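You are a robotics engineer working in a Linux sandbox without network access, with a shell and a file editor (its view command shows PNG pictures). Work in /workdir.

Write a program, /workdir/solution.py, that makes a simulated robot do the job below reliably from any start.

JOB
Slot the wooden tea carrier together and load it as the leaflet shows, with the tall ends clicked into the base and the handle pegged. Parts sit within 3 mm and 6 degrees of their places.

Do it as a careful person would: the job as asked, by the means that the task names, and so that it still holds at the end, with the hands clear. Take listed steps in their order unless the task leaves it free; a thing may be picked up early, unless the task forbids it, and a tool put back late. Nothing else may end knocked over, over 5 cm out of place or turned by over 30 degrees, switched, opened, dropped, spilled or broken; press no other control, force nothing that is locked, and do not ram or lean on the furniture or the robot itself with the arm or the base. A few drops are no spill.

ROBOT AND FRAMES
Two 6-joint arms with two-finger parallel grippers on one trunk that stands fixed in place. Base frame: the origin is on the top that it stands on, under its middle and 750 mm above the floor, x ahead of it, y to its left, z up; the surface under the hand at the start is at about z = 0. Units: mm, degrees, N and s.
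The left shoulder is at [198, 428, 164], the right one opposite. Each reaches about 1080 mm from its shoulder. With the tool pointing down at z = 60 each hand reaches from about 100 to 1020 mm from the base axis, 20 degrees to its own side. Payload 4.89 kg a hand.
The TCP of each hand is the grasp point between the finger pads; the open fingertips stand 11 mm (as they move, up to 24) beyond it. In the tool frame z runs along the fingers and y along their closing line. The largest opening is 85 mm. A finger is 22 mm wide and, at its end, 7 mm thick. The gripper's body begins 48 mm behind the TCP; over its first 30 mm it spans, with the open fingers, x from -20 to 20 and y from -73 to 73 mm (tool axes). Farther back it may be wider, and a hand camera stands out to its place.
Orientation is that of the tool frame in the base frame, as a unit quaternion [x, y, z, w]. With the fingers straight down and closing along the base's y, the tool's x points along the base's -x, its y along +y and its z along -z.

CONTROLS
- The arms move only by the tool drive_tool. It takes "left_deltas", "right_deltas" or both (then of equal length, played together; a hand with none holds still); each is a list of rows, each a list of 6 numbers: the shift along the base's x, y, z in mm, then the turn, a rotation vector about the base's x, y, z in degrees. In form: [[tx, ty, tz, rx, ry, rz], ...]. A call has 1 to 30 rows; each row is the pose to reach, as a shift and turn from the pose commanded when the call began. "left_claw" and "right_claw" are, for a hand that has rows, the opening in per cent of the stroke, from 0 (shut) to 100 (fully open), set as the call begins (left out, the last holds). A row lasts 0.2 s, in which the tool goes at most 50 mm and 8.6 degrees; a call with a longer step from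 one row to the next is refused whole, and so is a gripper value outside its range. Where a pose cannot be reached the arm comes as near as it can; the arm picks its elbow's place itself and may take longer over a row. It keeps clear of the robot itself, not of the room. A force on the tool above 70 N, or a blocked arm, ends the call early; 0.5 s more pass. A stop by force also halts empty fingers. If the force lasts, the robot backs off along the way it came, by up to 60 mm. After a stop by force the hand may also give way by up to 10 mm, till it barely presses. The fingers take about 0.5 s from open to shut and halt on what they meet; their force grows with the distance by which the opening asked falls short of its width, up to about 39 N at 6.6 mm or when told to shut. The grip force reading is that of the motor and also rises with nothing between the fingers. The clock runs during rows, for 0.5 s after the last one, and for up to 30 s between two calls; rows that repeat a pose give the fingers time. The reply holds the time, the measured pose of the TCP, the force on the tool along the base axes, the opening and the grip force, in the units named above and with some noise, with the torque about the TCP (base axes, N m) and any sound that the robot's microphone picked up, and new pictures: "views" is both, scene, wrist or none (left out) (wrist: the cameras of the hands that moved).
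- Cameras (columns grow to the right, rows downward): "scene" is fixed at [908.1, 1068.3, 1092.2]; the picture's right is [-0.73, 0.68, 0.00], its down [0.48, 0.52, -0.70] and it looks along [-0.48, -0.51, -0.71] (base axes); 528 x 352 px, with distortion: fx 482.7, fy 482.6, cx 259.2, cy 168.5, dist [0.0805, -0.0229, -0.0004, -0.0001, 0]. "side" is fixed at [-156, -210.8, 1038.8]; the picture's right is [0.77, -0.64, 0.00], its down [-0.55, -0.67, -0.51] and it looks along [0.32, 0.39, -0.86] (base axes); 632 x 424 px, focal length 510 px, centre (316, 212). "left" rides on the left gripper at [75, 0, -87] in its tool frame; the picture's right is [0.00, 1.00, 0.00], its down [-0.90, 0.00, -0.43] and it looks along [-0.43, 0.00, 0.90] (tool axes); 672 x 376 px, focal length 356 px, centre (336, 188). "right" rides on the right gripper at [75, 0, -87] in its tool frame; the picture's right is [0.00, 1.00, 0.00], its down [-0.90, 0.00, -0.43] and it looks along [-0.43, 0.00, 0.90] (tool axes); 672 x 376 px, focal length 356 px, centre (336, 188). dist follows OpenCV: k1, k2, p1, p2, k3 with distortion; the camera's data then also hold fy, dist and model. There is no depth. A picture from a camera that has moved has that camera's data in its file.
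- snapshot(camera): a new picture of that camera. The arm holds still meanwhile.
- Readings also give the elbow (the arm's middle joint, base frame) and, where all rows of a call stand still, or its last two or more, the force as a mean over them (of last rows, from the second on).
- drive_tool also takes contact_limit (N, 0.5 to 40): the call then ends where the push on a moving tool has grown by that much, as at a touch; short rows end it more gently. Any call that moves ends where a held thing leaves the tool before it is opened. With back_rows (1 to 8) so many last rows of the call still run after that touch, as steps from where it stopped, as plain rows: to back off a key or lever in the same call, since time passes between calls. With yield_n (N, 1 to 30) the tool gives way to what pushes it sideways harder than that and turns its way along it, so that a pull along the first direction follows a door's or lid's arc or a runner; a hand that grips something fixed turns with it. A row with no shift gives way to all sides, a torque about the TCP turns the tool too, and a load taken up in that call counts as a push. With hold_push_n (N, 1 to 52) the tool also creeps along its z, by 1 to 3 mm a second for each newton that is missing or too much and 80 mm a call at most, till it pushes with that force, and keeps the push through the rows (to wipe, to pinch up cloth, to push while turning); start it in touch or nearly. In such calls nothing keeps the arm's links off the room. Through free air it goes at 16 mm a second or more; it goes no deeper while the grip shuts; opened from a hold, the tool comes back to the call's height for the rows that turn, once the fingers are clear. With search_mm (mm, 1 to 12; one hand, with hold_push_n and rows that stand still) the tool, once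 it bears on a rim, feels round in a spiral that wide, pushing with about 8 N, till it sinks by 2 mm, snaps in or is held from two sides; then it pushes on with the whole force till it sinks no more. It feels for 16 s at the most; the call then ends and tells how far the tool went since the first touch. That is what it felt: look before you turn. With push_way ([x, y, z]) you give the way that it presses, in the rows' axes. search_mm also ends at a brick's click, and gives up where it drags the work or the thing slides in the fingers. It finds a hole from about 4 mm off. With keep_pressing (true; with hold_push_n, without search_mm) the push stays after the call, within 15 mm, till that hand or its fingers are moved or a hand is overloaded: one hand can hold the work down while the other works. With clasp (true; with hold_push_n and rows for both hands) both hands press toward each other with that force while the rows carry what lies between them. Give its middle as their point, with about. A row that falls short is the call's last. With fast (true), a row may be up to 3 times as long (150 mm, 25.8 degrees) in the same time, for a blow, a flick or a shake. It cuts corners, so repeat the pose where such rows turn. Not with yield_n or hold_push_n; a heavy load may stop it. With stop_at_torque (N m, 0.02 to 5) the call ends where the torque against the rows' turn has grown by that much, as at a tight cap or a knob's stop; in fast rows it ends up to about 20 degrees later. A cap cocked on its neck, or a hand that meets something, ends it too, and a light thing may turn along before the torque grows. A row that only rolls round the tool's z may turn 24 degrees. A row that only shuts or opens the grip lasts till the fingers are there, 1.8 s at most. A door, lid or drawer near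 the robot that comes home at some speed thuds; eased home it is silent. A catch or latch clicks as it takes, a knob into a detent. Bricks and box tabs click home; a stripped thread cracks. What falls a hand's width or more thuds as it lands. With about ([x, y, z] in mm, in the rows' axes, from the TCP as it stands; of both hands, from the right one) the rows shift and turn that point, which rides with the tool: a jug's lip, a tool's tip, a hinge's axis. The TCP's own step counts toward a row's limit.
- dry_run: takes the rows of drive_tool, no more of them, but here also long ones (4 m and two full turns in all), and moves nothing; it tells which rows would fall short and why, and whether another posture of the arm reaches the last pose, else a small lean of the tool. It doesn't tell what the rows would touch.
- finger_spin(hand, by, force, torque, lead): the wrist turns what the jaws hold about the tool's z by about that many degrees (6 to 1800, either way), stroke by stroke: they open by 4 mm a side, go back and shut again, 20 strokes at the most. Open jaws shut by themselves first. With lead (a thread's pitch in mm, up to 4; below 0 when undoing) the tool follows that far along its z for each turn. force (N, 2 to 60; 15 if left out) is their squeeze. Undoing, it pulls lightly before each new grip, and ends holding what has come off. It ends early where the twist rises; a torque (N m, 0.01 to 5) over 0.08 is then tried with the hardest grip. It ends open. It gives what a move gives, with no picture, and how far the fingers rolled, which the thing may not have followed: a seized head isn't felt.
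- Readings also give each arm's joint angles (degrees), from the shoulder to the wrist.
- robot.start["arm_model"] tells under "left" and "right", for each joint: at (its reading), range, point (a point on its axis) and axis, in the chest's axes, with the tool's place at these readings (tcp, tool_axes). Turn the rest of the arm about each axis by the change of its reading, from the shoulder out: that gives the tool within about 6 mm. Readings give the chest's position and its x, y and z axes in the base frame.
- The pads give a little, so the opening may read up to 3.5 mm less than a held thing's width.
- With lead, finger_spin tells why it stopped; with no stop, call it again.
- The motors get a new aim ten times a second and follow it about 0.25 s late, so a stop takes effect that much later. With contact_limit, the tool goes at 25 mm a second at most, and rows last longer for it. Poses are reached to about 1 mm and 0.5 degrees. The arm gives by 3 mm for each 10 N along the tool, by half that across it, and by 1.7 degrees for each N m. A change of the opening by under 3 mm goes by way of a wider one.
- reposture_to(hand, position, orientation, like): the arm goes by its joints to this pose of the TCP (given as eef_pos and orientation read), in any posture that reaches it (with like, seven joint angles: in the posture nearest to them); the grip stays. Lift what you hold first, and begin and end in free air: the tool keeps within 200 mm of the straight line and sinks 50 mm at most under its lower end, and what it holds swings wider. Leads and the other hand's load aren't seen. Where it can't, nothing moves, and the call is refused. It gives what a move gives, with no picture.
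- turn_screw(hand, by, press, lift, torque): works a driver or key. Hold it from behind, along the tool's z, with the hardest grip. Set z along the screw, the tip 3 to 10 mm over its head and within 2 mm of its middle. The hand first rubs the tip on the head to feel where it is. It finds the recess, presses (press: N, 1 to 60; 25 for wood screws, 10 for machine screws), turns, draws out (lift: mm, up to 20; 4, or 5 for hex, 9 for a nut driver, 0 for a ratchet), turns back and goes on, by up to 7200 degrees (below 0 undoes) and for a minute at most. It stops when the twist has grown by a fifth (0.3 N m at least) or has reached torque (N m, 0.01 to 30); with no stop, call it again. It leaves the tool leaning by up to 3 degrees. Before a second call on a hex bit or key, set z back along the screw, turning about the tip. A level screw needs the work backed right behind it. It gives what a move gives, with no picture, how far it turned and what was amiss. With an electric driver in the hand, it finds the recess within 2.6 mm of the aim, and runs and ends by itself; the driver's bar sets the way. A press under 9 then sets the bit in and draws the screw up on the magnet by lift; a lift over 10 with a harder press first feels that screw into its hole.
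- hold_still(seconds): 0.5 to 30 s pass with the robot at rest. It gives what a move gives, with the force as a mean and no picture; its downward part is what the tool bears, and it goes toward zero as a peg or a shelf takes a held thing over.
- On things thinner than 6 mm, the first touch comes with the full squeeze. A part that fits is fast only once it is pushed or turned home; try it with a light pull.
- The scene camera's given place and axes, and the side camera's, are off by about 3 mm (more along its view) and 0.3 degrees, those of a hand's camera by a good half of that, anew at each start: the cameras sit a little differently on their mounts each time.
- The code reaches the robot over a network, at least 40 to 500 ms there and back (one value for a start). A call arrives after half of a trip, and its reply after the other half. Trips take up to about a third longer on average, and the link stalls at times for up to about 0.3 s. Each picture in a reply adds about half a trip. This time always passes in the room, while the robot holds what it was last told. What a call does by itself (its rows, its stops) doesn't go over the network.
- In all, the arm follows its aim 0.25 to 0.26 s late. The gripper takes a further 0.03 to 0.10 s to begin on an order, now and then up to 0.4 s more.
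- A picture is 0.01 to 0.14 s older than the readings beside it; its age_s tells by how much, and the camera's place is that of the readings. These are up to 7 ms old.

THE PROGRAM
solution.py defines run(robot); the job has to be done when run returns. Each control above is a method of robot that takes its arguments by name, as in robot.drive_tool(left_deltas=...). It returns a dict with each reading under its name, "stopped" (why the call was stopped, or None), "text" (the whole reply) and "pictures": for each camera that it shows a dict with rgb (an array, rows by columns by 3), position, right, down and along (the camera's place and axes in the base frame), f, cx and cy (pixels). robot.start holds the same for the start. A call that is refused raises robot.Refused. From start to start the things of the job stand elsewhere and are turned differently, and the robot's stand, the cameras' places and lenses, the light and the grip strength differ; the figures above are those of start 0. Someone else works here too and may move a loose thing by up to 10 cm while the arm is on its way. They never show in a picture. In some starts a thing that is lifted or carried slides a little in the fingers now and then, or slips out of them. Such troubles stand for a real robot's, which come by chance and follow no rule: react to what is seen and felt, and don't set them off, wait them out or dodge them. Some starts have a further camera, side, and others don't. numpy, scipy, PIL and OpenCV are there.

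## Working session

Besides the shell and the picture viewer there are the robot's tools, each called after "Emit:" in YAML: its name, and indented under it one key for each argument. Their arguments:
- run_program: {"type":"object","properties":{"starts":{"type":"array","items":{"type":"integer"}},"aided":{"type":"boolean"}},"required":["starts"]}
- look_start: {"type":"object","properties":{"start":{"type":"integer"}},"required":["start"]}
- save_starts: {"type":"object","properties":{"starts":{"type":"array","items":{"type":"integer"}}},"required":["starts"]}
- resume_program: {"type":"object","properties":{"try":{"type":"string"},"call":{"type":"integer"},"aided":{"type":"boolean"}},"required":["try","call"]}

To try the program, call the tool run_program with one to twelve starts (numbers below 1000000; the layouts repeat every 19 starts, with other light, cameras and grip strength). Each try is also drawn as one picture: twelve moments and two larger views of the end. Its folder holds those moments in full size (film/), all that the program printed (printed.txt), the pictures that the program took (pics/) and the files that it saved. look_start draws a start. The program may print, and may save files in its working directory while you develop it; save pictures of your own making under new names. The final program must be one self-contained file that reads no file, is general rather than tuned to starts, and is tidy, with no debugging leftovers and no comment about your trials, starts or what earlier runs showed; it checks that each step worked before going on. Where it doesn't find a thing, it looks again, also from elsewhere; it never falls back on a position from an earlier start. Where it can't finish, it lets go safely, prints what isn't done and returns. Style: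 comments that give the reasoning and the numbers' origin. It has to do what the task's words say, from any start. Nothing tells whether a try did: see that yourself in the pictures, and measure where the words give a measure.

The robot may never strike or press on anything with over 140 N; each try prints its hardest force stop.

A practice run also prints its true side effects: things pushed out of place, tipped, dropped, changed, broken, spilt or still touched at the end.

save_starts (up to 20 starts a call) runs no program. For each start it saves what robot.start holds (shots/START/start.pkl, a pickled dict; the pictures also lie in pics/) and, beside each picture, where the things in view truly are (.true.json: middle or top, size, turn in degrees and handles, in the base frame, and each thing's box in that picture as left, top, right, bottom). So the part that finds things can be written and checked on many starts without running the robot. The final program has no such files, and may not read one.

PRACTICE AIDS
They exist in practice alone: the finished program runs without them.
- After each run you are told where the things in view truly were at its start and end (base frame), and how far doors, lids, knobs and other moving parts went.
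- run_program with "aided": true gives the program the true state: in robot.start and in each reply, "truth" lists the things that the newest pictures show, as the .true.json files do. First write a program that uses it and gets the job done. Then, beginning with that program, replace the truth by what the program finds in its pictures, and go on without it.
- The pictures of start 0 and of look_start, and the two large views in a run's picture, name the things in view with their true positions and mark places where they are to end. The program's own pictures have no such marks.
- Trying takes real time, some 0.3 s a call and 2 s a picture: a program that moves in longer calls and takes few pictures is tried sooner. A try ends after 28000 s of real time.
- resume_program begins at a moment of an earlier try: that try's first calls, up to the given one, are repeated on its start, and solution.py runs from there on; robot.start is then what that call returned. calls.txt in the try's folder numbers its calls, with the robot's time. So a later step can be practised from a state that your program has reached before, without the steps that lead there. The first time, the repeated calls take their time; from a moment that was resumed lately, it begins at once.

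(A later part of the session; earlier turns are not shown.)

Emit:
run_program:
  starts: [147,148,149,150,151,152,153,154,160,163,165,184]

```text
start 147: the program ran to its end; ended at 1230 s after 736 calls; force stops 0; side effects: none; picture: runs/043_start147/film.png
truly, at the start (base frame, mm): grooved base middle [252.0, 162.0, 9.0], turned -8.0 degrees; cross board middle [325.0, 426.0, 31.0], turned -90.0 degrees; cross board middle [325.0, 386.0, 31.0], turned -90.0 degrees; centre board middle [334.0, -191.0, 26.0], turned -87.0 degrees; side rail middle [374.0, -189.0, 26.0], turned -87.0 degrees; side rail middle [414.0, -187.0, 26.0], turned -87.0 degrees; handle bar middle [316.0, 574.0, 31.0], turned -1.0 degrees; locking peg middle [11.0, 229.0, 25.0], turned 175.0 degrees; locking peg middle [197.0, 426.0, 25.0], turned -113.0 degrees; flowered tea cup middle [201.0, -45.0, 34.0], turned 125.0 degrees; flowered tea cup middle [217.0, -250.0, 34.0], turned -71.0 degrees; flowered tea cup middle [-10.0, -230.0, 34.0], turned 96.0 degrees; flowered tea cup middle [96.0, -111.0, 34.0], turned -79.0 degrees; steel creamer middle [88.0, -264.0, 37.0], turned -61.0 degrees; blue sugar pot middle [201.0, -157.0, 29.0], turned -164.0 degrees; blue pot lid middle [36.0, 99.0, 14.0], turned -163.0 degrees
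truly, at the end (base frame, mm): grooved base middle [252.0, 159.0, 9.0], turned -9.0 degrees; cross board middle [215.0, 165.0, 34.0], turned 171.0 degrees; cross board middle [290.0, 154.0, 34.0], turned 171.0 degrees; centre board middle [253.0, 160.0, 39.0], turned -8.0 degrees; side rail middle [263.0, 233.0, 39.0], turned 171.0 degrees; side rail middle [241.0, 86.0, 39.0], turned -9.0 degrees; handle bar middle [253.0, 159.0, 122.0], turned 171.0 degrees; locking peg middle [125.0, 179.0, 130.0], turned -134.0 degrees; locking peg middle [382.0, 139.0, 130.0], turned -91.0 degrees; flowered tea cup middle [332.0, 185.0, 52.0], turned 162.0 degrees; flowered tea cup middle [172.0, 134.0, 52.0], turned -82.0 degrees; flowered tea cup middle [183.0, 208.0, 52.0], turned 145.0 degrees; flowered tea cup middle [322.0, 111.0, 52.0], turned -117.0 degrees; steel creamer middle [247.0, 122.0, 55.0], turned -9.0 degrees; blue sugar pot middle [258.0, 197.0, 47.0], turned -100.0 degrees; blue pot lid middle [258.0, 196.0, 83.0], turned -7.0 degrees
The tall end is in its place.
The tall end is in its place.
The cross board is in its place.
The cross board is in its place.
The centre board is in its place.
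Trouble: there is no room to put the side rail in as it is held.
The side rail is in its place.
The side rail is in its place.
The handle bar is in its place.
The peg is in its place.
The peg is in its place.
The cup is in its place.
The cup is in its place.
The cup is in its place.
The cup is in its place.
The sugar pot is in its place.
The creamer is in its place.
The lid is in its place.
The carrier is assembled and loaded.

start 148: the program ran to its end; ended at 1171 s after 749 calls; force stops 0; side effects: none; picture: runs/043_start148/film.png
truly, at the start (base frame, mm): grooved base middle [295.0, 200.0, 9.0], turned -90.0 degrees; cross board middle [387.0, 475.0, 31.0], turned -98.0 degrees; cross board middle [382.0, 435.0, 31.0], turned -98.0 degrees; centre board middle [385.0, -101.0, 26.0], turned -96.0 degrees; side rail middle [425.0, -105.0, 26.0], turned -96.0 degrees; side rail middle [464.0, -109.0, 26.0], turned -96.0 degrees; handle bar middle [325.0, 620.0, 31.0], turned 0.0 degrees; locking peg middle [102.0, 270.0, 25.0], turned 158.0 degrees; locking peg middle [461.0, 329.0, 25.0], turned -134.0 degrees; flowered tea cup middle [122.0, 217.0, 34.0], turned 178.0 degrees; flowered tea cup middle [211.0, 13.0, 34.0], turned -107.0 degrees; flowered tea cup middle [465.0, 263.0, 34.0], turned 176.0 degrees; flowered tea cup middle [206.0, -295.0, 34.0], turned 113.0 degrees; steel creamer middle [87.0, 88.0, 37.0], turned 103.0 degrees; blue sugar pot middle [220.0, -84.0, 29.0], turned -141.0 degrees; blue pot lid middle [294.0, 726.0, 14.0], turned 57.0 degrees
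truly, at the end (base frame, mm): grooved base middle [293.0, 199.0, 9.0], turned -90.0 degrees; cross board middle [293.0, 161.0, 34.0], turned -90.0 degrees; cross board middle [293.0, 237.0, 34.0], turned -90.0 degrees; centre board middle [293.0, 199.0, 39.0], turned -90.0 degrees; side rail middle [219.0, 199.0, 39.0], turned -90.0 degrees; side rail middle [367.0, 199.0, 39.0], turned -90.0 degrees; handle bar middle [293.0, 198.0, 122.0], turned -90.0 degrees; locking peg middle [294.0, 68.0, 130.0], turned 142.0 degrees; locking peg middle [293.0, 328.0, 130.0], turned -104.0 degrees; flowered tea cup middle [254.0, 123.0, 52.0], turned 179.0 degrees; flowered tea cup middle [256.0, 274.0, 52.0], turned -30.0 degrees; flowered tea cup middle [331.0, 275.0, 52.0], turned 175.0 degrees; flowered tea cup middle [330.0, 123.0, 52.0], turned 73.0 degrees; steel creamer middle [257.0, 199.0, 55.0], turned -90.0 degrees; blue sugar pot middle [331.0, 199.0, 47.0], turned -157.0 degrees; blue pot lid middle [331.0, 199.0, 83.0], turned -108.0 degrees
The tall end is in its place.
The tall end is in its place.
The cross board is in its place.
The cross board is in its place.
The centre board is in its place.
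The side rail is in its place.
The side rail is in its place.
The handle bar is in its place.
The peg is in its place.
The peg is in its place.
The cup is in its place.
The cup is in its place.
The cup is in its place.
The cup is in its place.
The sugar pot is in its place.
The creamer is in its place.
The lid is in its place.
The carrier is assembled and loaded.

start 149: the program ran to its end; ended at 439 s after 272 calls; force stops 0; side effects: none; picture: runs/043_start149/film.png
truly, at the start (base frame, mm): grooved base middle [302.0, 202.0, 9.0], turned 177.0 degrees; cross board middle [277.0, 429.0, 31.0], turned -94.0 degrees; cross board middle [274.0, 389.0, 31.0], turned -94.0 degrees; centre board middle [326.0, -163.0, 26.0], turned -90.0 degrees; side rail middle [366.0, -163.0, 26.0], turned -90.0 degrees; side rail middle [406.0, -163.0, 26.0], turned -90.0 degrees; handle bar middle [273.0, 573.0, 31.0], turned 2.0 degrees; locking peg middle [1.0, 284.0, 25.0], turned -38.0 degrees; locking peg middle [419.0, 375.0, 25.0], turned 112.0 degrees; flowered tea cup middle [200.0, 40.0, 34.0], turned 88.0 degrees; flowered tea cup middle [367.0, 32.0, 34.0], turned 7.0 degrees; flowered tea cup middle [481.0, -235.0, 34.0], turned 28.0 degrees; flowered tea cup middle [84.0, -300.0, 34.0], turned 155.0 degrees; steel creamer middle [244.0, -136.0, 37.0], turned -133.0 degrees; blue sugar pot middle [152.0, -127.0, 29.0], turned 139.0 degrees; blue pot lid middle [147.0, 641.0, 14.0], turned 88.0 degrees
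truly, at the end (base frame, mm): grooved base middle [307.0, 189.0, 9.0], turned 176.0 degrees; cross board middle [283.0, 432.0, 31.0], turned -93.0 degrees; cross board middle [281.0, 392.0, 31.0], turned -93.0 degrees; centre board middle [326.0, -163.0, 26.0], turned -90.0 degrees; side rail middle [366.0, -163.0, 26.0], turned -90.0 degrees; side rail middle [406.0, -163.0, 26.0], turned -90.0 degrees; handle bar middle [273.0, 573.0, 31.0], turned 2.0 degrees; locking peg middle [1.0, 284.0, 25.0], turned -38.0 degrees; locking peg middle [419.0, 375.0, 25.0], turned 112.0 degrees; flowered tea cup middle [200.0, 40.0, 34.0], turned 88.0 degrees; flowered tea cup middle [367.0, 32.0, 34.0], turned 7.0 degrees; flowered tea cup middle [481.0, -235.0, 34.0], turned 28.0 degrees; flowered tea cup middle [84.0, -300.0, 34.0], turned 155.0 degrees; steel creamer middle [244.0, -136.0, 37.0], turned -133.0 degrees; blue sugar pot middle [152.0, -127.0, 29.0], turned 139.0 degrees; blue pot lid middle [147.0, 641.0, 14.0], turned 88.0 degrees
Trouble: the fingers met something on their way to the tall end.
Trouble: the fingers met something on their way to the tall end.
Trouble: the fingers met something on their way to the tall end.
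Trouble: the fingers met something on their way to the tall end.
The tall end is in its place.
The carrier is drawn to where the arms have room.
Trouble: the fingers met something on their way to the tall end.
Trouble: the fingers met something on their way to the tall end.
Trouble: the fingers met something on their way to the tall end.
Trouble: the fingers met something on their way to the tall end.
Trouble: the fingers met something on their way to the tall end.
Trouble: the fingers met something on their way to the tall end.
Trouble: the fingers met something on their way to the tall end.
Trouble: the fingers met something on their way to the tall end.
Trouble: the fingers met something on their way to the tall end.
Trouble: the fingers met something on their way to the tall end.
Trouble: the fingers met something on their way to the tall end.
Trouble: the fingers met something on their way to the tall end.
Trouble: the fingers met something on their way to the tall end.
Trouble: the fingers met something on their way to the tall end.
Giving up: the work does not get on.
Not done: tall end not in its place, cross board not in its place, cross board not in its place, centre board not in its place, side rail not in its place, side rail not in its place, handle bar not in its place, peg not in its place, peg not in its place, cup not in its place, cup not in its place, cup not in its place, cup not in its place, sugar pot not in its place, creamer not in its place, lid not in its place.

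start 150: the program ran to its end; ended at 1327 s after 769 calls; force stops 0; side effects: none; picture: runs/043_start150/film.png
truly, at the start (base frame, mm): grooved base middle [341.0, 10.0, 9.0], turned 22.0 degrees; cross board middle [275.0, 269.0, 31.0], turned -89.0 degrees; cross board middle [276.0, 229.0, 31.0], turned -89.0 degrees; centre board middle [390.0, -285.0, 26.0], turned -89.0 degrees; side rail middle [430.0, -284.0, 26.0], turned -89.0 degrees; side rail middle [470.0, -283.0, 26.0], turned -89.0 degrees; handle bar middle [360.0, 415.0, 31.0], turned -1.0 degrees; locking peg middle [135.0, 204.0, 25.0], turned -14.0 degrees; locking peg middle [129.0, 33.0, 25.0], turned 58.0 degrees; flowered tea cup middle [63.0, -182.0, 34.0], turned -90.0 degrees; flowered tea cup middle [210.0, -229.0, 34.0], turned 2.0 degrees; flowered tea cup middle [224.0, -395.0, 34.0], turned -10.0 degrees; flowered tea cup middle [591.0, -274.0, 34.0], turned 137.0 degrees; steel creamer middle [273.0, -495.0, 37.0], turned 129.0 degrees; blue sugar pot middle [161.0, -500.0, 29.0], turned -123.0 degrees; blue pot lid middle [333.0, 519.0, 14.0], turned 111.0 degrees
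truly, at the end (base frame, mm): grooved base middle [342.0, 9.0, 9.0], turned 22.0 degrees; cross board middle [377.0, 23.0, 34.0], turned -158.0 degrees; cross board middle [307.0, -6.0, 34.0], turned -158.0 degrees; centre board middle [342.0, 8.0, 39.0], turned -158.0 degrees; side rail middle [370.0, -60.0, 39.0], turned 22.0 degrees; side rail middle [314.0, 78.0, 39.0], turned 22.0 degrees; handle bar middle [341.0, 9.0, 122.0], turned 22.0 degrees; locking peg middle [462.0, 58.0, 130.0], turned 7.0 degrees; locking peg middle [221.0, -39.0, 130.0], turned 67.0 degrees; flowered tea cup middle [399.0, 71.0, 52.0], turned -154.0 degrees; flowered tea cup middle [257.0, 15.0, 52.0], turned 8.0 degrees; flowered tea cup middle [285.0, -53.0, 52.0], turned -50.0 degrees; flowered tea cup middle [427.0, 4.0, 52.0], turned 169.0 degrees; steel creamer middle [328.0, 43.0, 55.0], turned -158.0 degrees; blue sugar pot middle [356.0, -25.0, 47.0], turned -143.0 degrees; blue pot lid middle [355.0, -25.0, 83.0], turned 103.0 degrees
The tall end is in its place.
The tall end is in its place.
The cross board is in its place.
The cross board is in its place.
The centre board is in its place.
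The side rail is in its place.
The side rail is in its place.
The handle bar is in its place.
The peg is in its place.
The peg is in its place.
The cup is in its place.
The cup is in its place.
The cup is in its place.
The cup is in its place.
The sugar pot is in its place.
The creamer is in its place.
The lid is in its place.
The carrier is assembled and loaded.

start 151: the program ran to its end; ended at 1281 s after 783 calls; force stops 0; side effects: none; picture: runs/043_start151/film.png
truly, at the start (base frame, mm): grooved base middle [295.0, 150.0, 9.0], turned -90.0 degrees; cross board middle [339.0, 409.0, 31.0], turned -93.0 degrees; cross board middle [337.0, 369.0, 31.0], turned -93.0 degrees; centre board middle [305.0, -171.0, 26.0], turned -88.0 degrees; side rail middle [345.0, -169.0, 26.0], turned -88.0 degrees; side rail middle [385.0, -168.0, 26.0], turned -88.0 degrees; handle bar middle [268.0, 563.0, 31.0], turned -2.0 degrees; locking peg middle [376.0, 651.0, 25.0], turned 14.0 degrees; flowered tea cup middle [459.0, 107.0, 34.0], turned -13.0 degrees; flowered tea cup middle [200.0, -51.0, 34.0], turned 121.0 degrees; flowered tea cup middle [134.0, 141.0, 34.0], turned 79.0 degrees; flowered tea cup middle [509.0, -169.0, 34.0], turned -53.0 degrees; steel creamer middle [210.0, -242.0, 37.0], turned 66.0 degrees; blue sugar pot middle [52.0, 133.0, 29.0], turned -171.0 degrees; blue pot lid middle [51.0, 241.0, 14.0], turned 1.0 degrees; tall end board middle [341.0, 449.0, 72.0], turned -93.0 degrees
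truly, at the end (base frame, mm): grooved base middle [287.0, 148.0, 9.0], turned -91.0 degrees; cross board middle [288.0, 186.0, 34.0], turned -91.0 degrees; cross board middle [287.0, 110.0, 34.0], turned -91.0 degrees; centre board middle [288.0, 148.0, 39.0], turned -91.0 degrees; side rail middle [214.0, 150.0, 39.0], turned -91.0 degrees; side rail middle [361.0, 147.0, 39.0], turned -91.0 degrees; handle bar middle [287.0, 150.0, 122.0], turned -91.0 degrees; locking peg middle [289.0, 280.0, 130.0], turned 83.0 degrees; locking peg middle [284.0, 19.0, 130.0], turned -136.0 degrees; flowered tea cup middle [325.0, 222.0, 52.0], turned 29.0 degrees; flowered tea cup middle [249.0, 73.0, 52.0], turned 134.0 degrees; flowered tea cup middle [323.0, 71.0, 52.0], turned 140.0 degrees; flowered tea cup middle [252.0, 225.0, 52.0], turned -6.0 degrees; steel creamer middle [251.0, 149.0, 55.0], turned -91.0 degrees; blue sugar pot middle [324.0, 146.0, 47.0], turned 161.0 degrees; blue pot lid middle [325.0, 146.0, 83.0], turned -15.0 degrees
The tall end is in its place.
Trouble: the tall end does not go into its place.
The tall end is in its place.
The cross board is in its place.
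The cross board is in its place.
The centre board is in its place.
The side rail is in its place.
The side rail is in its place.
Trouble: the right hand fell short of [ 141. -211.  642.].
The handle bar is in its place.
The peg is in its place.
The peg is in its place.
The cup is in its place.
The cup is in its place.
The cup is in its place.
The cup is in its place.
The sugar pot is in its place.
The creamer is in its place.
The lid is in its place.
The carrier is assembled and loaded.

start 152: the program ran to its end; ended at 1519 s after 815 calls; force stops 0; side effects: none; picture: runs/043_start152/film.png
truly, at the start (base frame, mm): grooved base middle [302.0, 192.0, 9.0], turned -91.0 degrees; cross board middle [357.0, 466.0, 31.0], turned -101.0 degrees; cross board middle [350.0, 427.0, 31.0], turned -101.0 degrees; centre board middle [400.0, -144.0, 26.0], turned -91.0 degrees; side rail middle [440.0, -145.0, 26.0], turned -91.0 degrees; side rail middle [480.0, -146.0, 26.0], turned -91.0 degrees; handle bar middle [335.0, 623.0, 31.0], turned 0.0 degrees; locking peg middle [192.0, 395.0, 25.0], turned 162.0 degrees; locking peg middle [148.0, 664.0, 25.0], turned -89.0 degrees; flowered tea cup middle [62.0, 114.0, 34.0], turned 114.0 degrees; flowered tea cup middle [150.0, -116.0, 34.0], turned 163.0 degrees; flowered tea cup middle [103.0, 213.0, 34.0], turned 177.0 degrees; flowered tea cup middle [290.0, -8.0, 34.0], turned 3.0 degrees; steel creamer middle [177.0, -272.0, 37.0], turned -113.0 degrees; blue sugar pot middle [311.0, -220.0, 29.0], turned 146.0 degrees; blue pot lid middle [70.0, 561.0, 14.0], turned -144.0 degrees
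truly, at the end (base frame, mm): grooved base middle [299.0, 192.0, 9.0], turned -91.0 degrees; cross board middle [298.0, 154.0, 34.0], turned -91.0 degrees; cross board middle [299.0, 230.0, 34.0], turned -91.0 degrees; centre board middle [298.0, 192.0, 39.0], turned -91.0 degrees; side rail middle [224.0, 193.0, 39.0], turned -91.0 degrees; side rail middle [372.0, 191.0, 39.0], turned -91.0 degrees; handle bar middle [298.0, 192.0, 122.0], turned -91.0 degrees; locking peg middle [301.0, 322.0, 130.0], turned -98.0 degrees; locking peg middle [296.0, 62.0, 130.0], turned 151.0 degrees; flowered tea cup middle [334.0, 115.0, 52.0], turned 39.0 degrees; flowered tea cup middle [336.0, 268.0, 52.0], turned -168.0 degrees; flowered tea cup middle [263.0, 268.0, 52.0], turned 163.0 degrees; flowered tea cup middle [259.0, 116.0, 52.0], turned -15.0 degrees; steel creamer middle [261.0, 192.0, 55.0], turned -91.0 degrees; blue sugar pot middle [336.0, 191.0, 47.0], turned -107.0 degrees; blue pot lid middle [335.0, 192.0, 83.0], turned 140.0 degrees
The tall end is in its place.
The tall end is in its place.
The cross board is in its place.
The cross board is in its place.
The centre board is in its place.
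The side rail is in its place.
The side rail is in its place.
The handle bar is in its place.
The peg is in its place.
The peg is in its place.
The cup is in its place.
The cup is in its place.
The cup is in its place.
The cup is in its place.
The sugar pot is in its place.
Trouble: the creamer slipped out of the left hand.
The creamer is in its place.
The lid is in its place.
The carrier is assembled and loaded.

start 153: the program ran to its end; ended at 1299 s after 818 calls; force stops 0; side effects: none; picture: runs/043_start153/film.png
truly, at the start (base frame, mm): grooved base middle [304.0, -84.0, 9.0], turned -89.0 degrees; cross board middle [304.0, 176.0, 31.0], turned -96.0 degrees; cross board middle [300.0, 136.0, 31.0], turned -96.0 degrees; centre board middle [376.0, -382.0, 26.0], turned -93.0 degrees; side rail middle [416.0, -384.0, 26.0], turned -93.0 degrees; side rail middle [456.0, -386.0, 26.0], turned -93.0 degrees; handle bar middle [405.0, 323.0, 31.0], turned 2.0 degrees; locking peg middle [97.0, 280.0, 25.0], turned 148.0 degrees; locking peg middle [483.0, 101.0, 25.0], turned 111.0 degrees; flowered tea cup middle [226.0, -330.0, 34.0], turned -170.0 degrees; flowered tea cup middle [123.0, -259.0, 34.0], turned 112.0 degrees; flowered tea cup middle [455.0, -109.0, 34.0], turned 154.0 degrees; flowered tea cup middle [550.0, -402.0, 34.0], turned 60.0 degrees; steel creamer middle [135.0, -84.0, 37.0], turned -62.0 degrees; blue sugar pot middle [183.0, -529.0, 29.0], turned -85.0 degrees; blue pot lid middle [19.0, 125.0, 14.0], turned -91.0 degrees
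truly, at the end (base frame, mm): grooved base middle [305.0, -82.0, 9.0], turned -90.0 degrees; cross board middle [305.0, -120.0, 34.0], turned -89.0 degrees; cross board middle [305.0, -44.0, 34.0], turned -89.0 degrees; centre board middle [305.0, -81.0, 39.0], turned -90.0 degrees; side rail middle [231.0, -83.0, 39.0], turned -90.0 degrees; side rail middle [379.0, -81.0, 39.0], turned -89.0 degrees; handle bar middle [305.0, -83.0, 122.0], turned -89.0 degrees; locking peg middle [306.0, -213.0, 130.0], turned -63.0 degrees; locking peg middle [303.0, 47.0, 130.0], turned 127.0 degrees; flowered tea cup middle [268.0, -157.0, 52.0], turned -91.0 degrees; flowered tea cup middle [341.0, -5.0, 52.0], turned 130.0 degrees; flowered tea cup middle [342.0, -157.0, 52.0], turned 156.0 degrees; flowered tea cup middle [266.0, -6.0, 52.0], turned 75.0 degrees; steel creamer middle [268.0, -82.0, 55.0], turned -90.0 degrees; blue sugar pot middle [342.0, -81.0, 47.0], turned -24.0 degrees; blue pot lid middle [342.0, -82.0, 83.0], turned 14.0 degrees
The tall end is in its place.
The tall end is in its place.
The cross board is in its place.
The cross board is in its place.
The centre board is in its place.
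The side rail is in its place.
The side rail is in its place.
The handle bar is in its place.
The peg is in its place.
Trouble: the peg slipped out of the right hand.
Trouble: the peg slipped out of the right hand.
The peg is in its place.
Trouble: the cup is not where it was.
The cup is in its place.
The cup is in its place.
Trouble: the cup slipped out of the left hand.
The cup is in its place.
The cup is in its place.
The sugar pot is in its place.
The creamer is in its place.
The lid is in its place.
The carrier is assembled and loaded.

start 154: the program ran to its end; ended at 1308 s after 778 calls; force stops 0; side effects: none; picture: runs/043_start154/film.png
truly, at the start (base frame, mm): grooved base middle [323.0, 100.0, 9.0], turned -25.0 degrees; cross board middle [355.0, 372.0, 31.0], turned -89.0 degrees; cross board middle [356.0, 332.0, 31.0], turned -89.0 degrees; centre board middle [373.0, -220.0, 26.0], turned -88.0 degrees; side rail middle [413.0, -218.0, 26.0], turned -88.0 degrees; side rail middle [452.0, -217.0, 26.0], turned -88.0 degrees; handle bar middle [330.0, 555.0, 31.0], turned 10.0 degrees; locking peg middle [163.0, 320.0, 25.0], turned 167.0 degrees; locking peg middle [496.0, 349.0, 25.0], turned -51.0 degrees; flowered tea cup middle [96.0, -75.0, 34.0], turned -42.0 degrees; flowered tea cup middle [102.0, 130.0, 34.0], turned -59.0 degrees; flowered tea cup middle [224.0, -170.0, 34.0], turned -85.0 degrees; flowered tea cup middle [582.0, -254.0, 34.0], turned 132.0 degrees; steel creamer middle [-21.0, -222.0, 37.0], turned -143.0 degrees; blue sugar pot middle [201.0, -333.0, 29.0], turned 59.0 degrees; blue pot lid middle [14.0, 253.0, 14.0], turned 159.0 degrees
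truly, at the end (base frame, mm): grooved base middle [308.0, 103.0, 9.0], turned -29.0 degrees; cross board middle [275.0, 122.0, 34.0], turned 151.0 degrees; cross board middle [342.0, 85.0, 34.0], turned 151.0 degrees; centre board middle [309.0, 103.0, 39.0], turned -29.0 degrees; side rail middle [273.0, 38.0, 39.0], turned -29.0 degrees; side rail middle [344.0, 168.0, 39.0], turned -29.0 degrees; handle bar middle [310.0, 103.0, 122.0], turned -29.0 degrees; locking peg middle [196.0, 166.0, 130.0], turned -132.0 degrees; locking peg middle [423.0, 40.0, 130.0], turned 160.0 degrees; flowered tea cup middle [223.0, 107.0, 52.0], turned -85.0 degrees; flowered tea cup middle [357.0, 33.0, 52.0], turned -162.0 degrees; flowered tea cup middle [392.0, 98.0, 52.0], turned -82.0 degrees; flowered tea cup middle [259.0, 171.0, 52.0], turned -130.0 degrees; steel creamer middle [290.0, 71.0, 55.0], turned -28.0 degrees; blue sugar pot middle [326.0, 135.0, 47.0], turned 89.0 degrees; blue pot lid middle [325.0, 136.0, 83.0], turned 25.0 degrees
The tall end is in its place.
The tall end is in its place.
The cross board is in its place.
The cross board is in its place.
The centre board is in its place.
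The side rail is in its place.
The side rail is in its place.
The carrier is drawn to where the arms have room.
The handle bar is in its place.
The peg is in its place.
The peg is in its place.
The cup is in its place.
The cup is in its place.
The cup is in its place.
The cup is in its place.
The sugar pot is in its place.
The creamer is in its place.
The lid is in its place.
The carrier is assembled and loaded.

start 160: the program ran to its end; ended at 1268 s after 744 calls; force stops 0; side effects: none; picture: runs/043_start160/film.png
truly, at the start (base frame, mm): grooved base middle [179.0, 215.0, 9.0], turned 178.0 degrees; cross board middle [345.0, 475.0, 31.0], turned -90.0 degrees; cross board middle [345.0, 435.0, 31.0], turned -90.0 degrees; centre board middle [378.0, -152.0, 26.0], turned -89.0 degrees; side rail middle [418.0, -151.0, 26.0], turned -89.0 degrees; side rail middle [458.0, -150.0, 26.0], turned -89.0 degrees; handle bar middle [392.0, 656.0, 31.0], turned -1.0 degrees; locking peg middle [218.0, 370.0, 25.0], turned -175.0 degrees; locking peg middle [495.0, 562.0, 7.0], turned 3.0 degrees; flowered tea cup middle [370.0, 92.0, 34.0], turned -152.0 degrees; flowered tea cup middle [296.0, -143.0, 34.0], turned -90.0 degrees; flowered tea cup middle [165.0, -67.0, 34.0], turned -44.0 degrees; flowered tea cup middle [563.0, -85.0, 34.0], turned 73.0 degrees; steel creamer middle [114.0, 35.0, 37.0], turned -170.0 degrees; blue sugar pot middle [202.0, -236.0, 29.0], turned 46.0 degrees; blue pot lid middle [378.0, 311.0, 14.0], turned -53.0 degrees
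truly, at the end (base frame, mm): grooved base middle [145.0, 192.0, 9.0], turned -161.0 degrees; cross board middle [109.0, 180.0, 34.0], turned -161.0 degrees; cross board middle [180.0, 205.0, 34.0], turned -161.0 degrees; centre board middle [145.0, 192.0, 39.0], turned 19.0 degrees; side rail middle [169.0, 123.0, 39.0], turned -161.0 degrees; side rail middle [120.0, 262.0, 39.0], turned 19.0 degrees; handle bar middle [145.0, 192.0, 122.0], turned -160.0 degrees; locking peg middle [267.0, 236.0, 130.0], turned 115.0 degrees; locking peg middle [22.0, 148.0, 130.0], turned 142.0 degrees; flowered tea cup middle [228.0, 183.0, 52.0], turned 170.0 degrees; flowered tea cup middle [85.0, 132.0, 52.0], turned -72.0 degrees; flowered tea cup middle [204.0, 253.0, 52.0], turned -54.0 degrees; flowered tea cup middle [60.0, 202.0, 52.0], turned 91.0 degrees; steel creamer middle [132.0, 227.0, 55.0], turned -161.0 degrees; blue sugar pot middle [156.0, 157.0, 47.0], turned 81.0 degrees; blue pot lid middle [157.0, 156.0, 83.0], turned -34.0 degrees
The tall end is in its place.
The carrier is drawn to where the arms have room.
The carrier is drawn to where the arms have room.
The tall end is in its place.
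The cross board is in its place.
The cross board is in its place.
The centre board is in its place.
The side rail is in its place.
The side rail is in its place.
The handle bar is in its place.
The peg is in its place.
The peg is in its place.
The cup is in its place.
The cup is in its place.
The cup is in its place.
The cup is in its place.
The sugar pot is in its place.
The creamer is in its place.
The lid is in its place.
The carrier is assembled and loaded.

start 163: the program ran to its end; ended at 1148 s after 737 calls; force stops 0; side effects: none; picture: runs/043_start163/film.png
truly, at the start (base frame, mm): grooved base middle [175.0, 143.0, 9.0], turned 98.0 degrees; cross board middle [313.0, 410.0, 31.0], turned -93.0 degrees; cross board middle [311.0, 370.0, 31.0], turned -93.0 degrees; centre board middle [342.0, -157.0, 26.0], turned -96.0 degrees; side rail middle [382.0, -161.0, 26.0], turned -96.0 degrees; side rail middle [421.0, -166.0, 26.0], turned -96.0 degrees; handle bar middle [328.0, 566.0, 31.0], turned 1.0 degrees; locking peg middle [103.0, 524.0, 25.0], turned 63.0 degrees; locking peg middle [270.0, 620.0, 25.0], turned -176.0 degrees; flowered tea cup middle [-10.0, -110.0, 34.0], turned -111.0 degrees; flowered tea cup middle [241.0, -64.0, 34.0], turned -86.0 degrees; flowered tea cup middle [365.0, 69.0, 34.0], turned 47.0 degrees; flowered tea cup middle [152.0, -154.0, 34.0], turned -100.0 degrees; steel creamer middle [117.0, -276.0, 37.0], turned 156.0 degrees; blue sugar pot middle [204.0, -293.0, 29.0], turned -104.0 degrees; blue pot lid middle [-67.0, 222.0, 14.0], turned 83.0 degrees
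truly, at the end (base frame, mm): grooved base middle [186.0, 44.0, 9.0], turned 97.0 degrees; cross board middle [181.0, 82.0, 34.0], turned -83.0 degrees; cross board middle [191.0, 7.0, 34.0], turned -83.0 degrees; centre board middle [187.0, 44.0, 39.0], turned -82.0 degrees; side rail middle [259.0, 53.0, 39.0], turned -83.0 degrees; side rail middle [113.0, 35.0, 39.0], turned -83.0 degrees; handle bar middle [186.0, 44.0, 122.0], turned -83.0 degrees; locking peg middle [170.0, 174.0, 130.0], turned 44.0 degrees; locking peg middle [201.0, -85.0, 130.0], turned 56.0 degrees; flowered tea cup middle [139.0, 114.0, 52.0], turned -115.0 degrees; flowered tea cup middle [213.0, 124.0, 52.0], turned -64.0 degrees; flowered tea cup middle [233.0, -27.0, 52.0], turned 100.0 degrees; flowered tea cup middle [159.0, -37.0, 52.0], turned -93.0 degrees; steel creamer middle [148.0, 40.0, 55.0], turned -82.0 degrees; blue sugar pot middle [223.0, 48.0, 47.0], turned -82.0 degrees; blue pot lid middle [223.0, 47.0, 83.0], turned 151.0 degrees
The tall end is in its place.
The carrier is drawn to where the arms have room.
The tall end is in its place.
The cross board is in its place.
The cross board is in its place.
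The centre board is in its place.
The side rail is in its place.
The side rail is in its place.
The handle bar is in its place.
The peg is in its place.
The peg is in its place.
The cup is in its place.
The cup is in its place.
The cup is in its place.
The cup is in its place.
The sugar pot is in its place.
The creamer is in its place.
The lid is in its place.
The carrier is assembled and loaded.

start 165: the program ran to its end; ended at 1464 s after 866 calls; force stops 0; side effects: none; picture: runs/043_start165/film.png
truly, at the start (base frame, mm): grooved base middle [265.0, 52.0, 9.0], turned 11.0 degrees; cross board middle [334.0, 303.0, 31.0], turned -94.0 degrees; cross board middle [331.0, 263.0, 31.0], turned -94.0 degrees; centre board middle [339.0, -225.0, 26.0], turned -95.0 degrees; side rail middle [379.0, -228.0, 26.0], turned -95.0 degrees; side rail middle [419.0, -232.0, 26.0], turned -95.0 degrees; handle bar middle [269.0, 499.0, 31.0], turned -19.0 degrees; locking peg middle [-3.0, 281.0, 25.0], turned 106.0 degrees; locking peg middle [40.0, 67.0, 25.0], turned 89.0 degrees; flowered tea cup middle [57.0, -84.0, 34.0], turned 92.0 degrees; flowered tea cup middle [79.0, -172.0, 34.0], turned -165.0 degrees; flowered tea cup middle [-63.0, -265.0, 34.0], turned -92.0 degrees; flowered tea cup middle [256.0, -278.0, 34.0], turned 57.0 degrees; steel creamer middle [236.0, -395.0, 37.0], turned 95.0 degrees; blue sugar pot middle [135.0, -265.0, 29.0], turned -89.0 degrees; blue pot lid middle [-45.0, 178.0, 14.0], turned -77.0 degrees
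truly, at the end (base frame, mm): grooved base middle [308.0, 85.0, 9.0], turned -2.0 degrees; cross board middle [270.0, 86.0, 34.0], turned 178.0 degrees; cross board middle [346.0, 84.0, 34.0], turned 178.0 degrees; centre board middle [308.0, 85.0, 39.0], turned -2.0 degrees; side rail middle [306.0, 11.0, 39.0], turned -2.0 degrees; side rail middle [311.0, 159.0, 39.0], turned -2.0 degrees; handle bar middle [308.0, 85.0, 122.0], turned 178.0 degrees; locking peg middle [178.0, 90.0, 130.0], turned -178.0 degrees; locking peg middle [438.0, 80.0, 130.0], turned 43.0 degrees; flowered tea cup middle [232.0, 50.0, 52.0], turned 119.0 degrees; flowered tea cup middle [386.0, 120.0, 52.0], turned -154.0 degrees; flowered tea cup middle [383.0, 46.0, 52.0], turned -35.0 degrees; flowered tea cup middle [233.0, 124.0, 52.0], turned 71.0 degrees; steel creamer middle [308.0, 47.0, 55.0], turned -3.0 degrees; blue sugar pot middle [310.0, 122.0, 47.0], turned -46.0 degrees; blue pot lid middle [311.0, 122.0, 83.0], turned -34.0 degrees
The tall end is in its place.
The carrier is drawn to where the arms have room.
The tall end is in its place.
The cross board is in its place.
The cross board is in its place.
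The centre board is in its place.
The side rail is in its place.
The side rail is in its place.
The carrier is drawn to where the arms have room.
The carrier is drawn to where the arms have room.
The handle bar is in its place.
The peg is in its place.
The peg is in its place.
The cup is in its place.
The cup is in its place.
The cup is in its place.
The cup is in its place.
The sugar pot is in its place.
The creamer is in its place.
The lid is in its place.
The carrier is assembled and loaded.

start 184: the program ran to its end; ended at 2035 s after 1295 calls; force stops 0; side effects: none; picture: runs/043_start184/film.png
truly, at the start (base frame, mm): grooved base middle [265.0, 52.0, 9.0], turned 11.0 degrees; cross board middle [334.0, 303.0, 31.0], turned -94.0 degrees; cross board middle [331.0, 263.0, 31.0], turned -94.0 degrees; centre board middle [339.0, -225.0, 26.0], turned -95.0 degrees; side rail middle [379.0, -228.0, 26.0], turned -95.0 degrees; side rail middle [419.0, -232.0, 26.0], turned -95.0 degrees; handle bar middle [269.0, 499.0, 31.0], turned -19.0 degrees; locking peg middle [-3.0, 281.0, 25.0], turned 106.0 degrees; flowered tea cup middle [57.0, -84.0, 34.0], turned 92.0 degrees; flowered tea cup middle [79.0, -172.0, 34.0], turned -165.0 degrees; flowered tea cup middle [-63.0, -265.0, 34.0], turned -92.0 degrees; flowered tea cup middle [256.0, -278.0, 34.0], turned 57.0 degrees; steel creamer middle [236.0, -395.0, 37.0], turned 95.0 degrees; blue sugar pot middle [135.0, -265.0, 29.0], turned -89.0 degrees; blue pot lid middle [-45.0, 178.0, 14.0], turned -77.0 degrees; tall end board middle [337.0, 343.0, 72.0], turned -94.0 degrees
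truly, at the end (base frame, mm): grooved base middle [233.0, 91.0, 9.0], turned -2.0 degrees; cross board middle [271.0, 90.0, 34.0], turned 178.0 degrees; cross board middle [195.0, 92.0, 34.0], turned -2.0 degrees; centre board middle [233.0, 91.0, 39.0], turned -2.0 degrees; side rail middle [231.0, 17.0, 39.0], turned -2.0 degrees; side rail middle [236.0, 165.0, 39.0], turned -2.0 degrees; handle bar middle [233.0, 91.0, 122.0], turned 178.0 degrees; locking peg middle [363.0, 86.0, 130.0], turned 13.0 degrees; locking peg middle [177.0, -101.0, 7.0], turned -91.0 degrees; flowered tea cup middle [57.0, -84.0, 34.0], turned 92.0 degrees; flowered tea cup middle [79.0, -172.0, 34.0], turned -165.0 degrees; flowered tea cup middle [-63.0, -265.0, 34.0], turned -92.0 degrees; flowered tea cup middle [256.0, -278.0, 34.0], turned 57.0 degrees; steel creamer middle [236.0, -395.0, 37.0], turned 95.0 degrees; blue sugar pot middle [135.0, -265.0, 29.0], turned -89.0 degrees; blue pot lid middle [-45.0, 178.0, 14.0], turned -77.0 degrees
The tall end is in its place.
The carrier is drawn to where the arms have room.
The tall end is in its place.
The cross board is in its place.
The cross board is in its place.
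The centre board is in its place.
The side rail is in its place.
The side rail is in its place.
The handle bar is in its place.
The peg is in its place.
Trouble: the peg does not go into its place.
Trouble: there is no room to put the peg in as it is held.
Giving up: the work does not get on.
Not done: peg not in its place, cup not in its place, cup not in its place, cup not in its place, cup not in its place, sugar pot not in its place, creamer not in its place, lid not in its place.
```

```bash
cd /workdir; cmp solution.py cand_0800.py && echo same; ls runs/043_start149/pics | wc -l; ls runs/043_start149/pics | tail -42 | tr '\n' ' '; echo; ls runs/043_start184/pics/*.png | wc -l
```

```text
same
124
191_right.json 191_right.png 201_left.json 201_left.png 203_left.json 203_left.png 212_left.json 212_left.png 214_left.json 214_left.png 223_left.json 223_left.png 225_left.json 225_left.png 235_right.json 235_right.png 237_right.json 237_right.png 246_right.json 246_right.png 248_right.json 248_right.png 256_left.json 256_left.png 258_left.json 258_left.png 266_left.json 266_left.png 268_left.json 268_left.png 279_left.json 279_left.png 281_left.json 281_left.png 290_right.json 290_right.png 292_right.json 292_right.png 300_right.json 300_right.png 302_right.json 302_right.png 
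251
```

View /workdir/runs/043_start149/film.png

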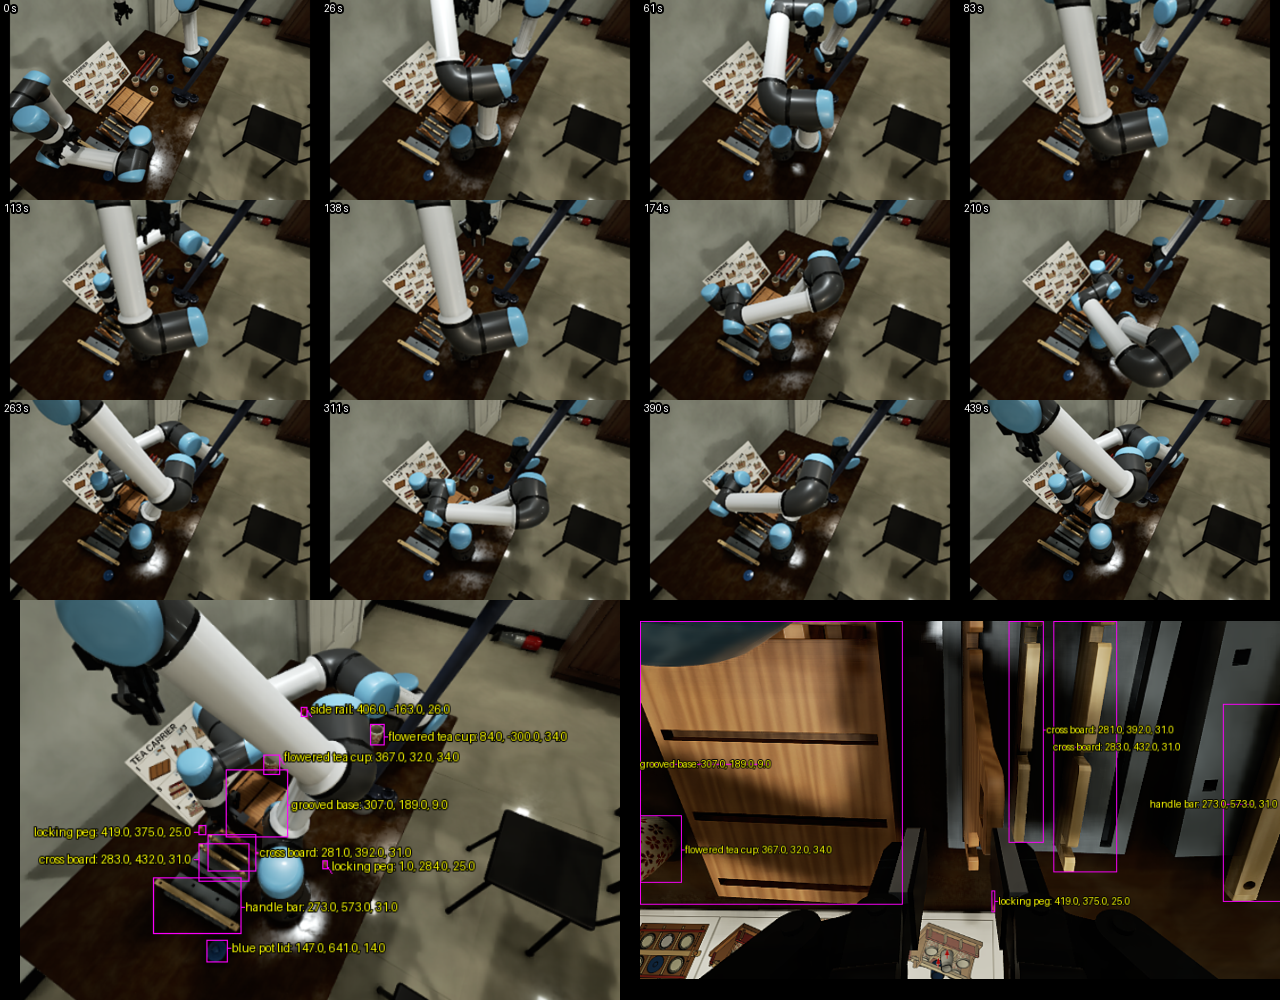

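```bash
cd /workdir; wc -l src/*.py; cat runs/043_start149/printed.txt | head -40; echo; cat runs/043_start184/printed.txt | head -30
```

```text
   428 src/a_geometry.py
   209 src/b_arms.py
   369 src/c_motion.py
   285 src/d_vision.py
   436 src/e_find.py
   266 src/f_eyes.py
   424 src/g_plan.py
   719 src/h_job.py
  3136 total
Trouble: the fingers met something on their way to the tall end.
Trouble: the fingers met something on their way to the tall end.
Trouble: the fingers met something on their way to the tall end.
Trouble: the fingers met something on their way to the tall end.
The tall end is in its place.
The carrier is drawn to where the arms have room.
Trouble: the fingers met something on their way to the tall end.
Trouble: the fingers met something on their way to the tall end.
Trouble: the fingers met something on their way to the tall end.
Trouble: the fingers met something on their way to the tall end.
Trouble: the fingers met something on their way to the tall end.
Trouble: the fingers met something on their way to the tall end.
Trouble: the fingers met something on their way to the tall end.
Trouble: the fingers met something on their way to the tall end.
Trouble: the fingers met something on their way to the tall end.
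Trouble: the fingers met something on their way to the tall end.
Trouble: the fingers met something on their way to the tall end.
Trouble: the fingers met something on their way to the tall end.
Trouble: the fingers met something on their way to the tall end.
Trouble: the fingers met something on their way to the tall end.
Giving up: the work does not get on.
Not done: tall end not in its place, cross board not in its place, cross board not in its place, centre board not in its place, side rail not in its place, side rail not in its place, handle bar not in its place, peg not in its place, peg not in its place, cup not in its place, cup not in its place, cup not in its place, cup not in its place, sugar pot not in its place, creamer not in its place, lid not in its place.

The tall end is in its place.
The carrier is drawn to where the arms have room.
The tall end is in its place.
The cross board is in its place.
The cross board is in its place.
The centre board is in its place.
The side rail is in its place.
The side rail is in its place.
The handle bar is in its place.
The peg is in its place.
Trouble: the peg does not go into its place.
Trouble: there is no room to put the peg in as it is held.
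Giving up: the work does not get on.
Not done: peg not in its place, cup not in its place, cup not in its place, cup not in its place, cup not in its place, sugar pot not in its place, creamer not in its place, lid not in its place.
```

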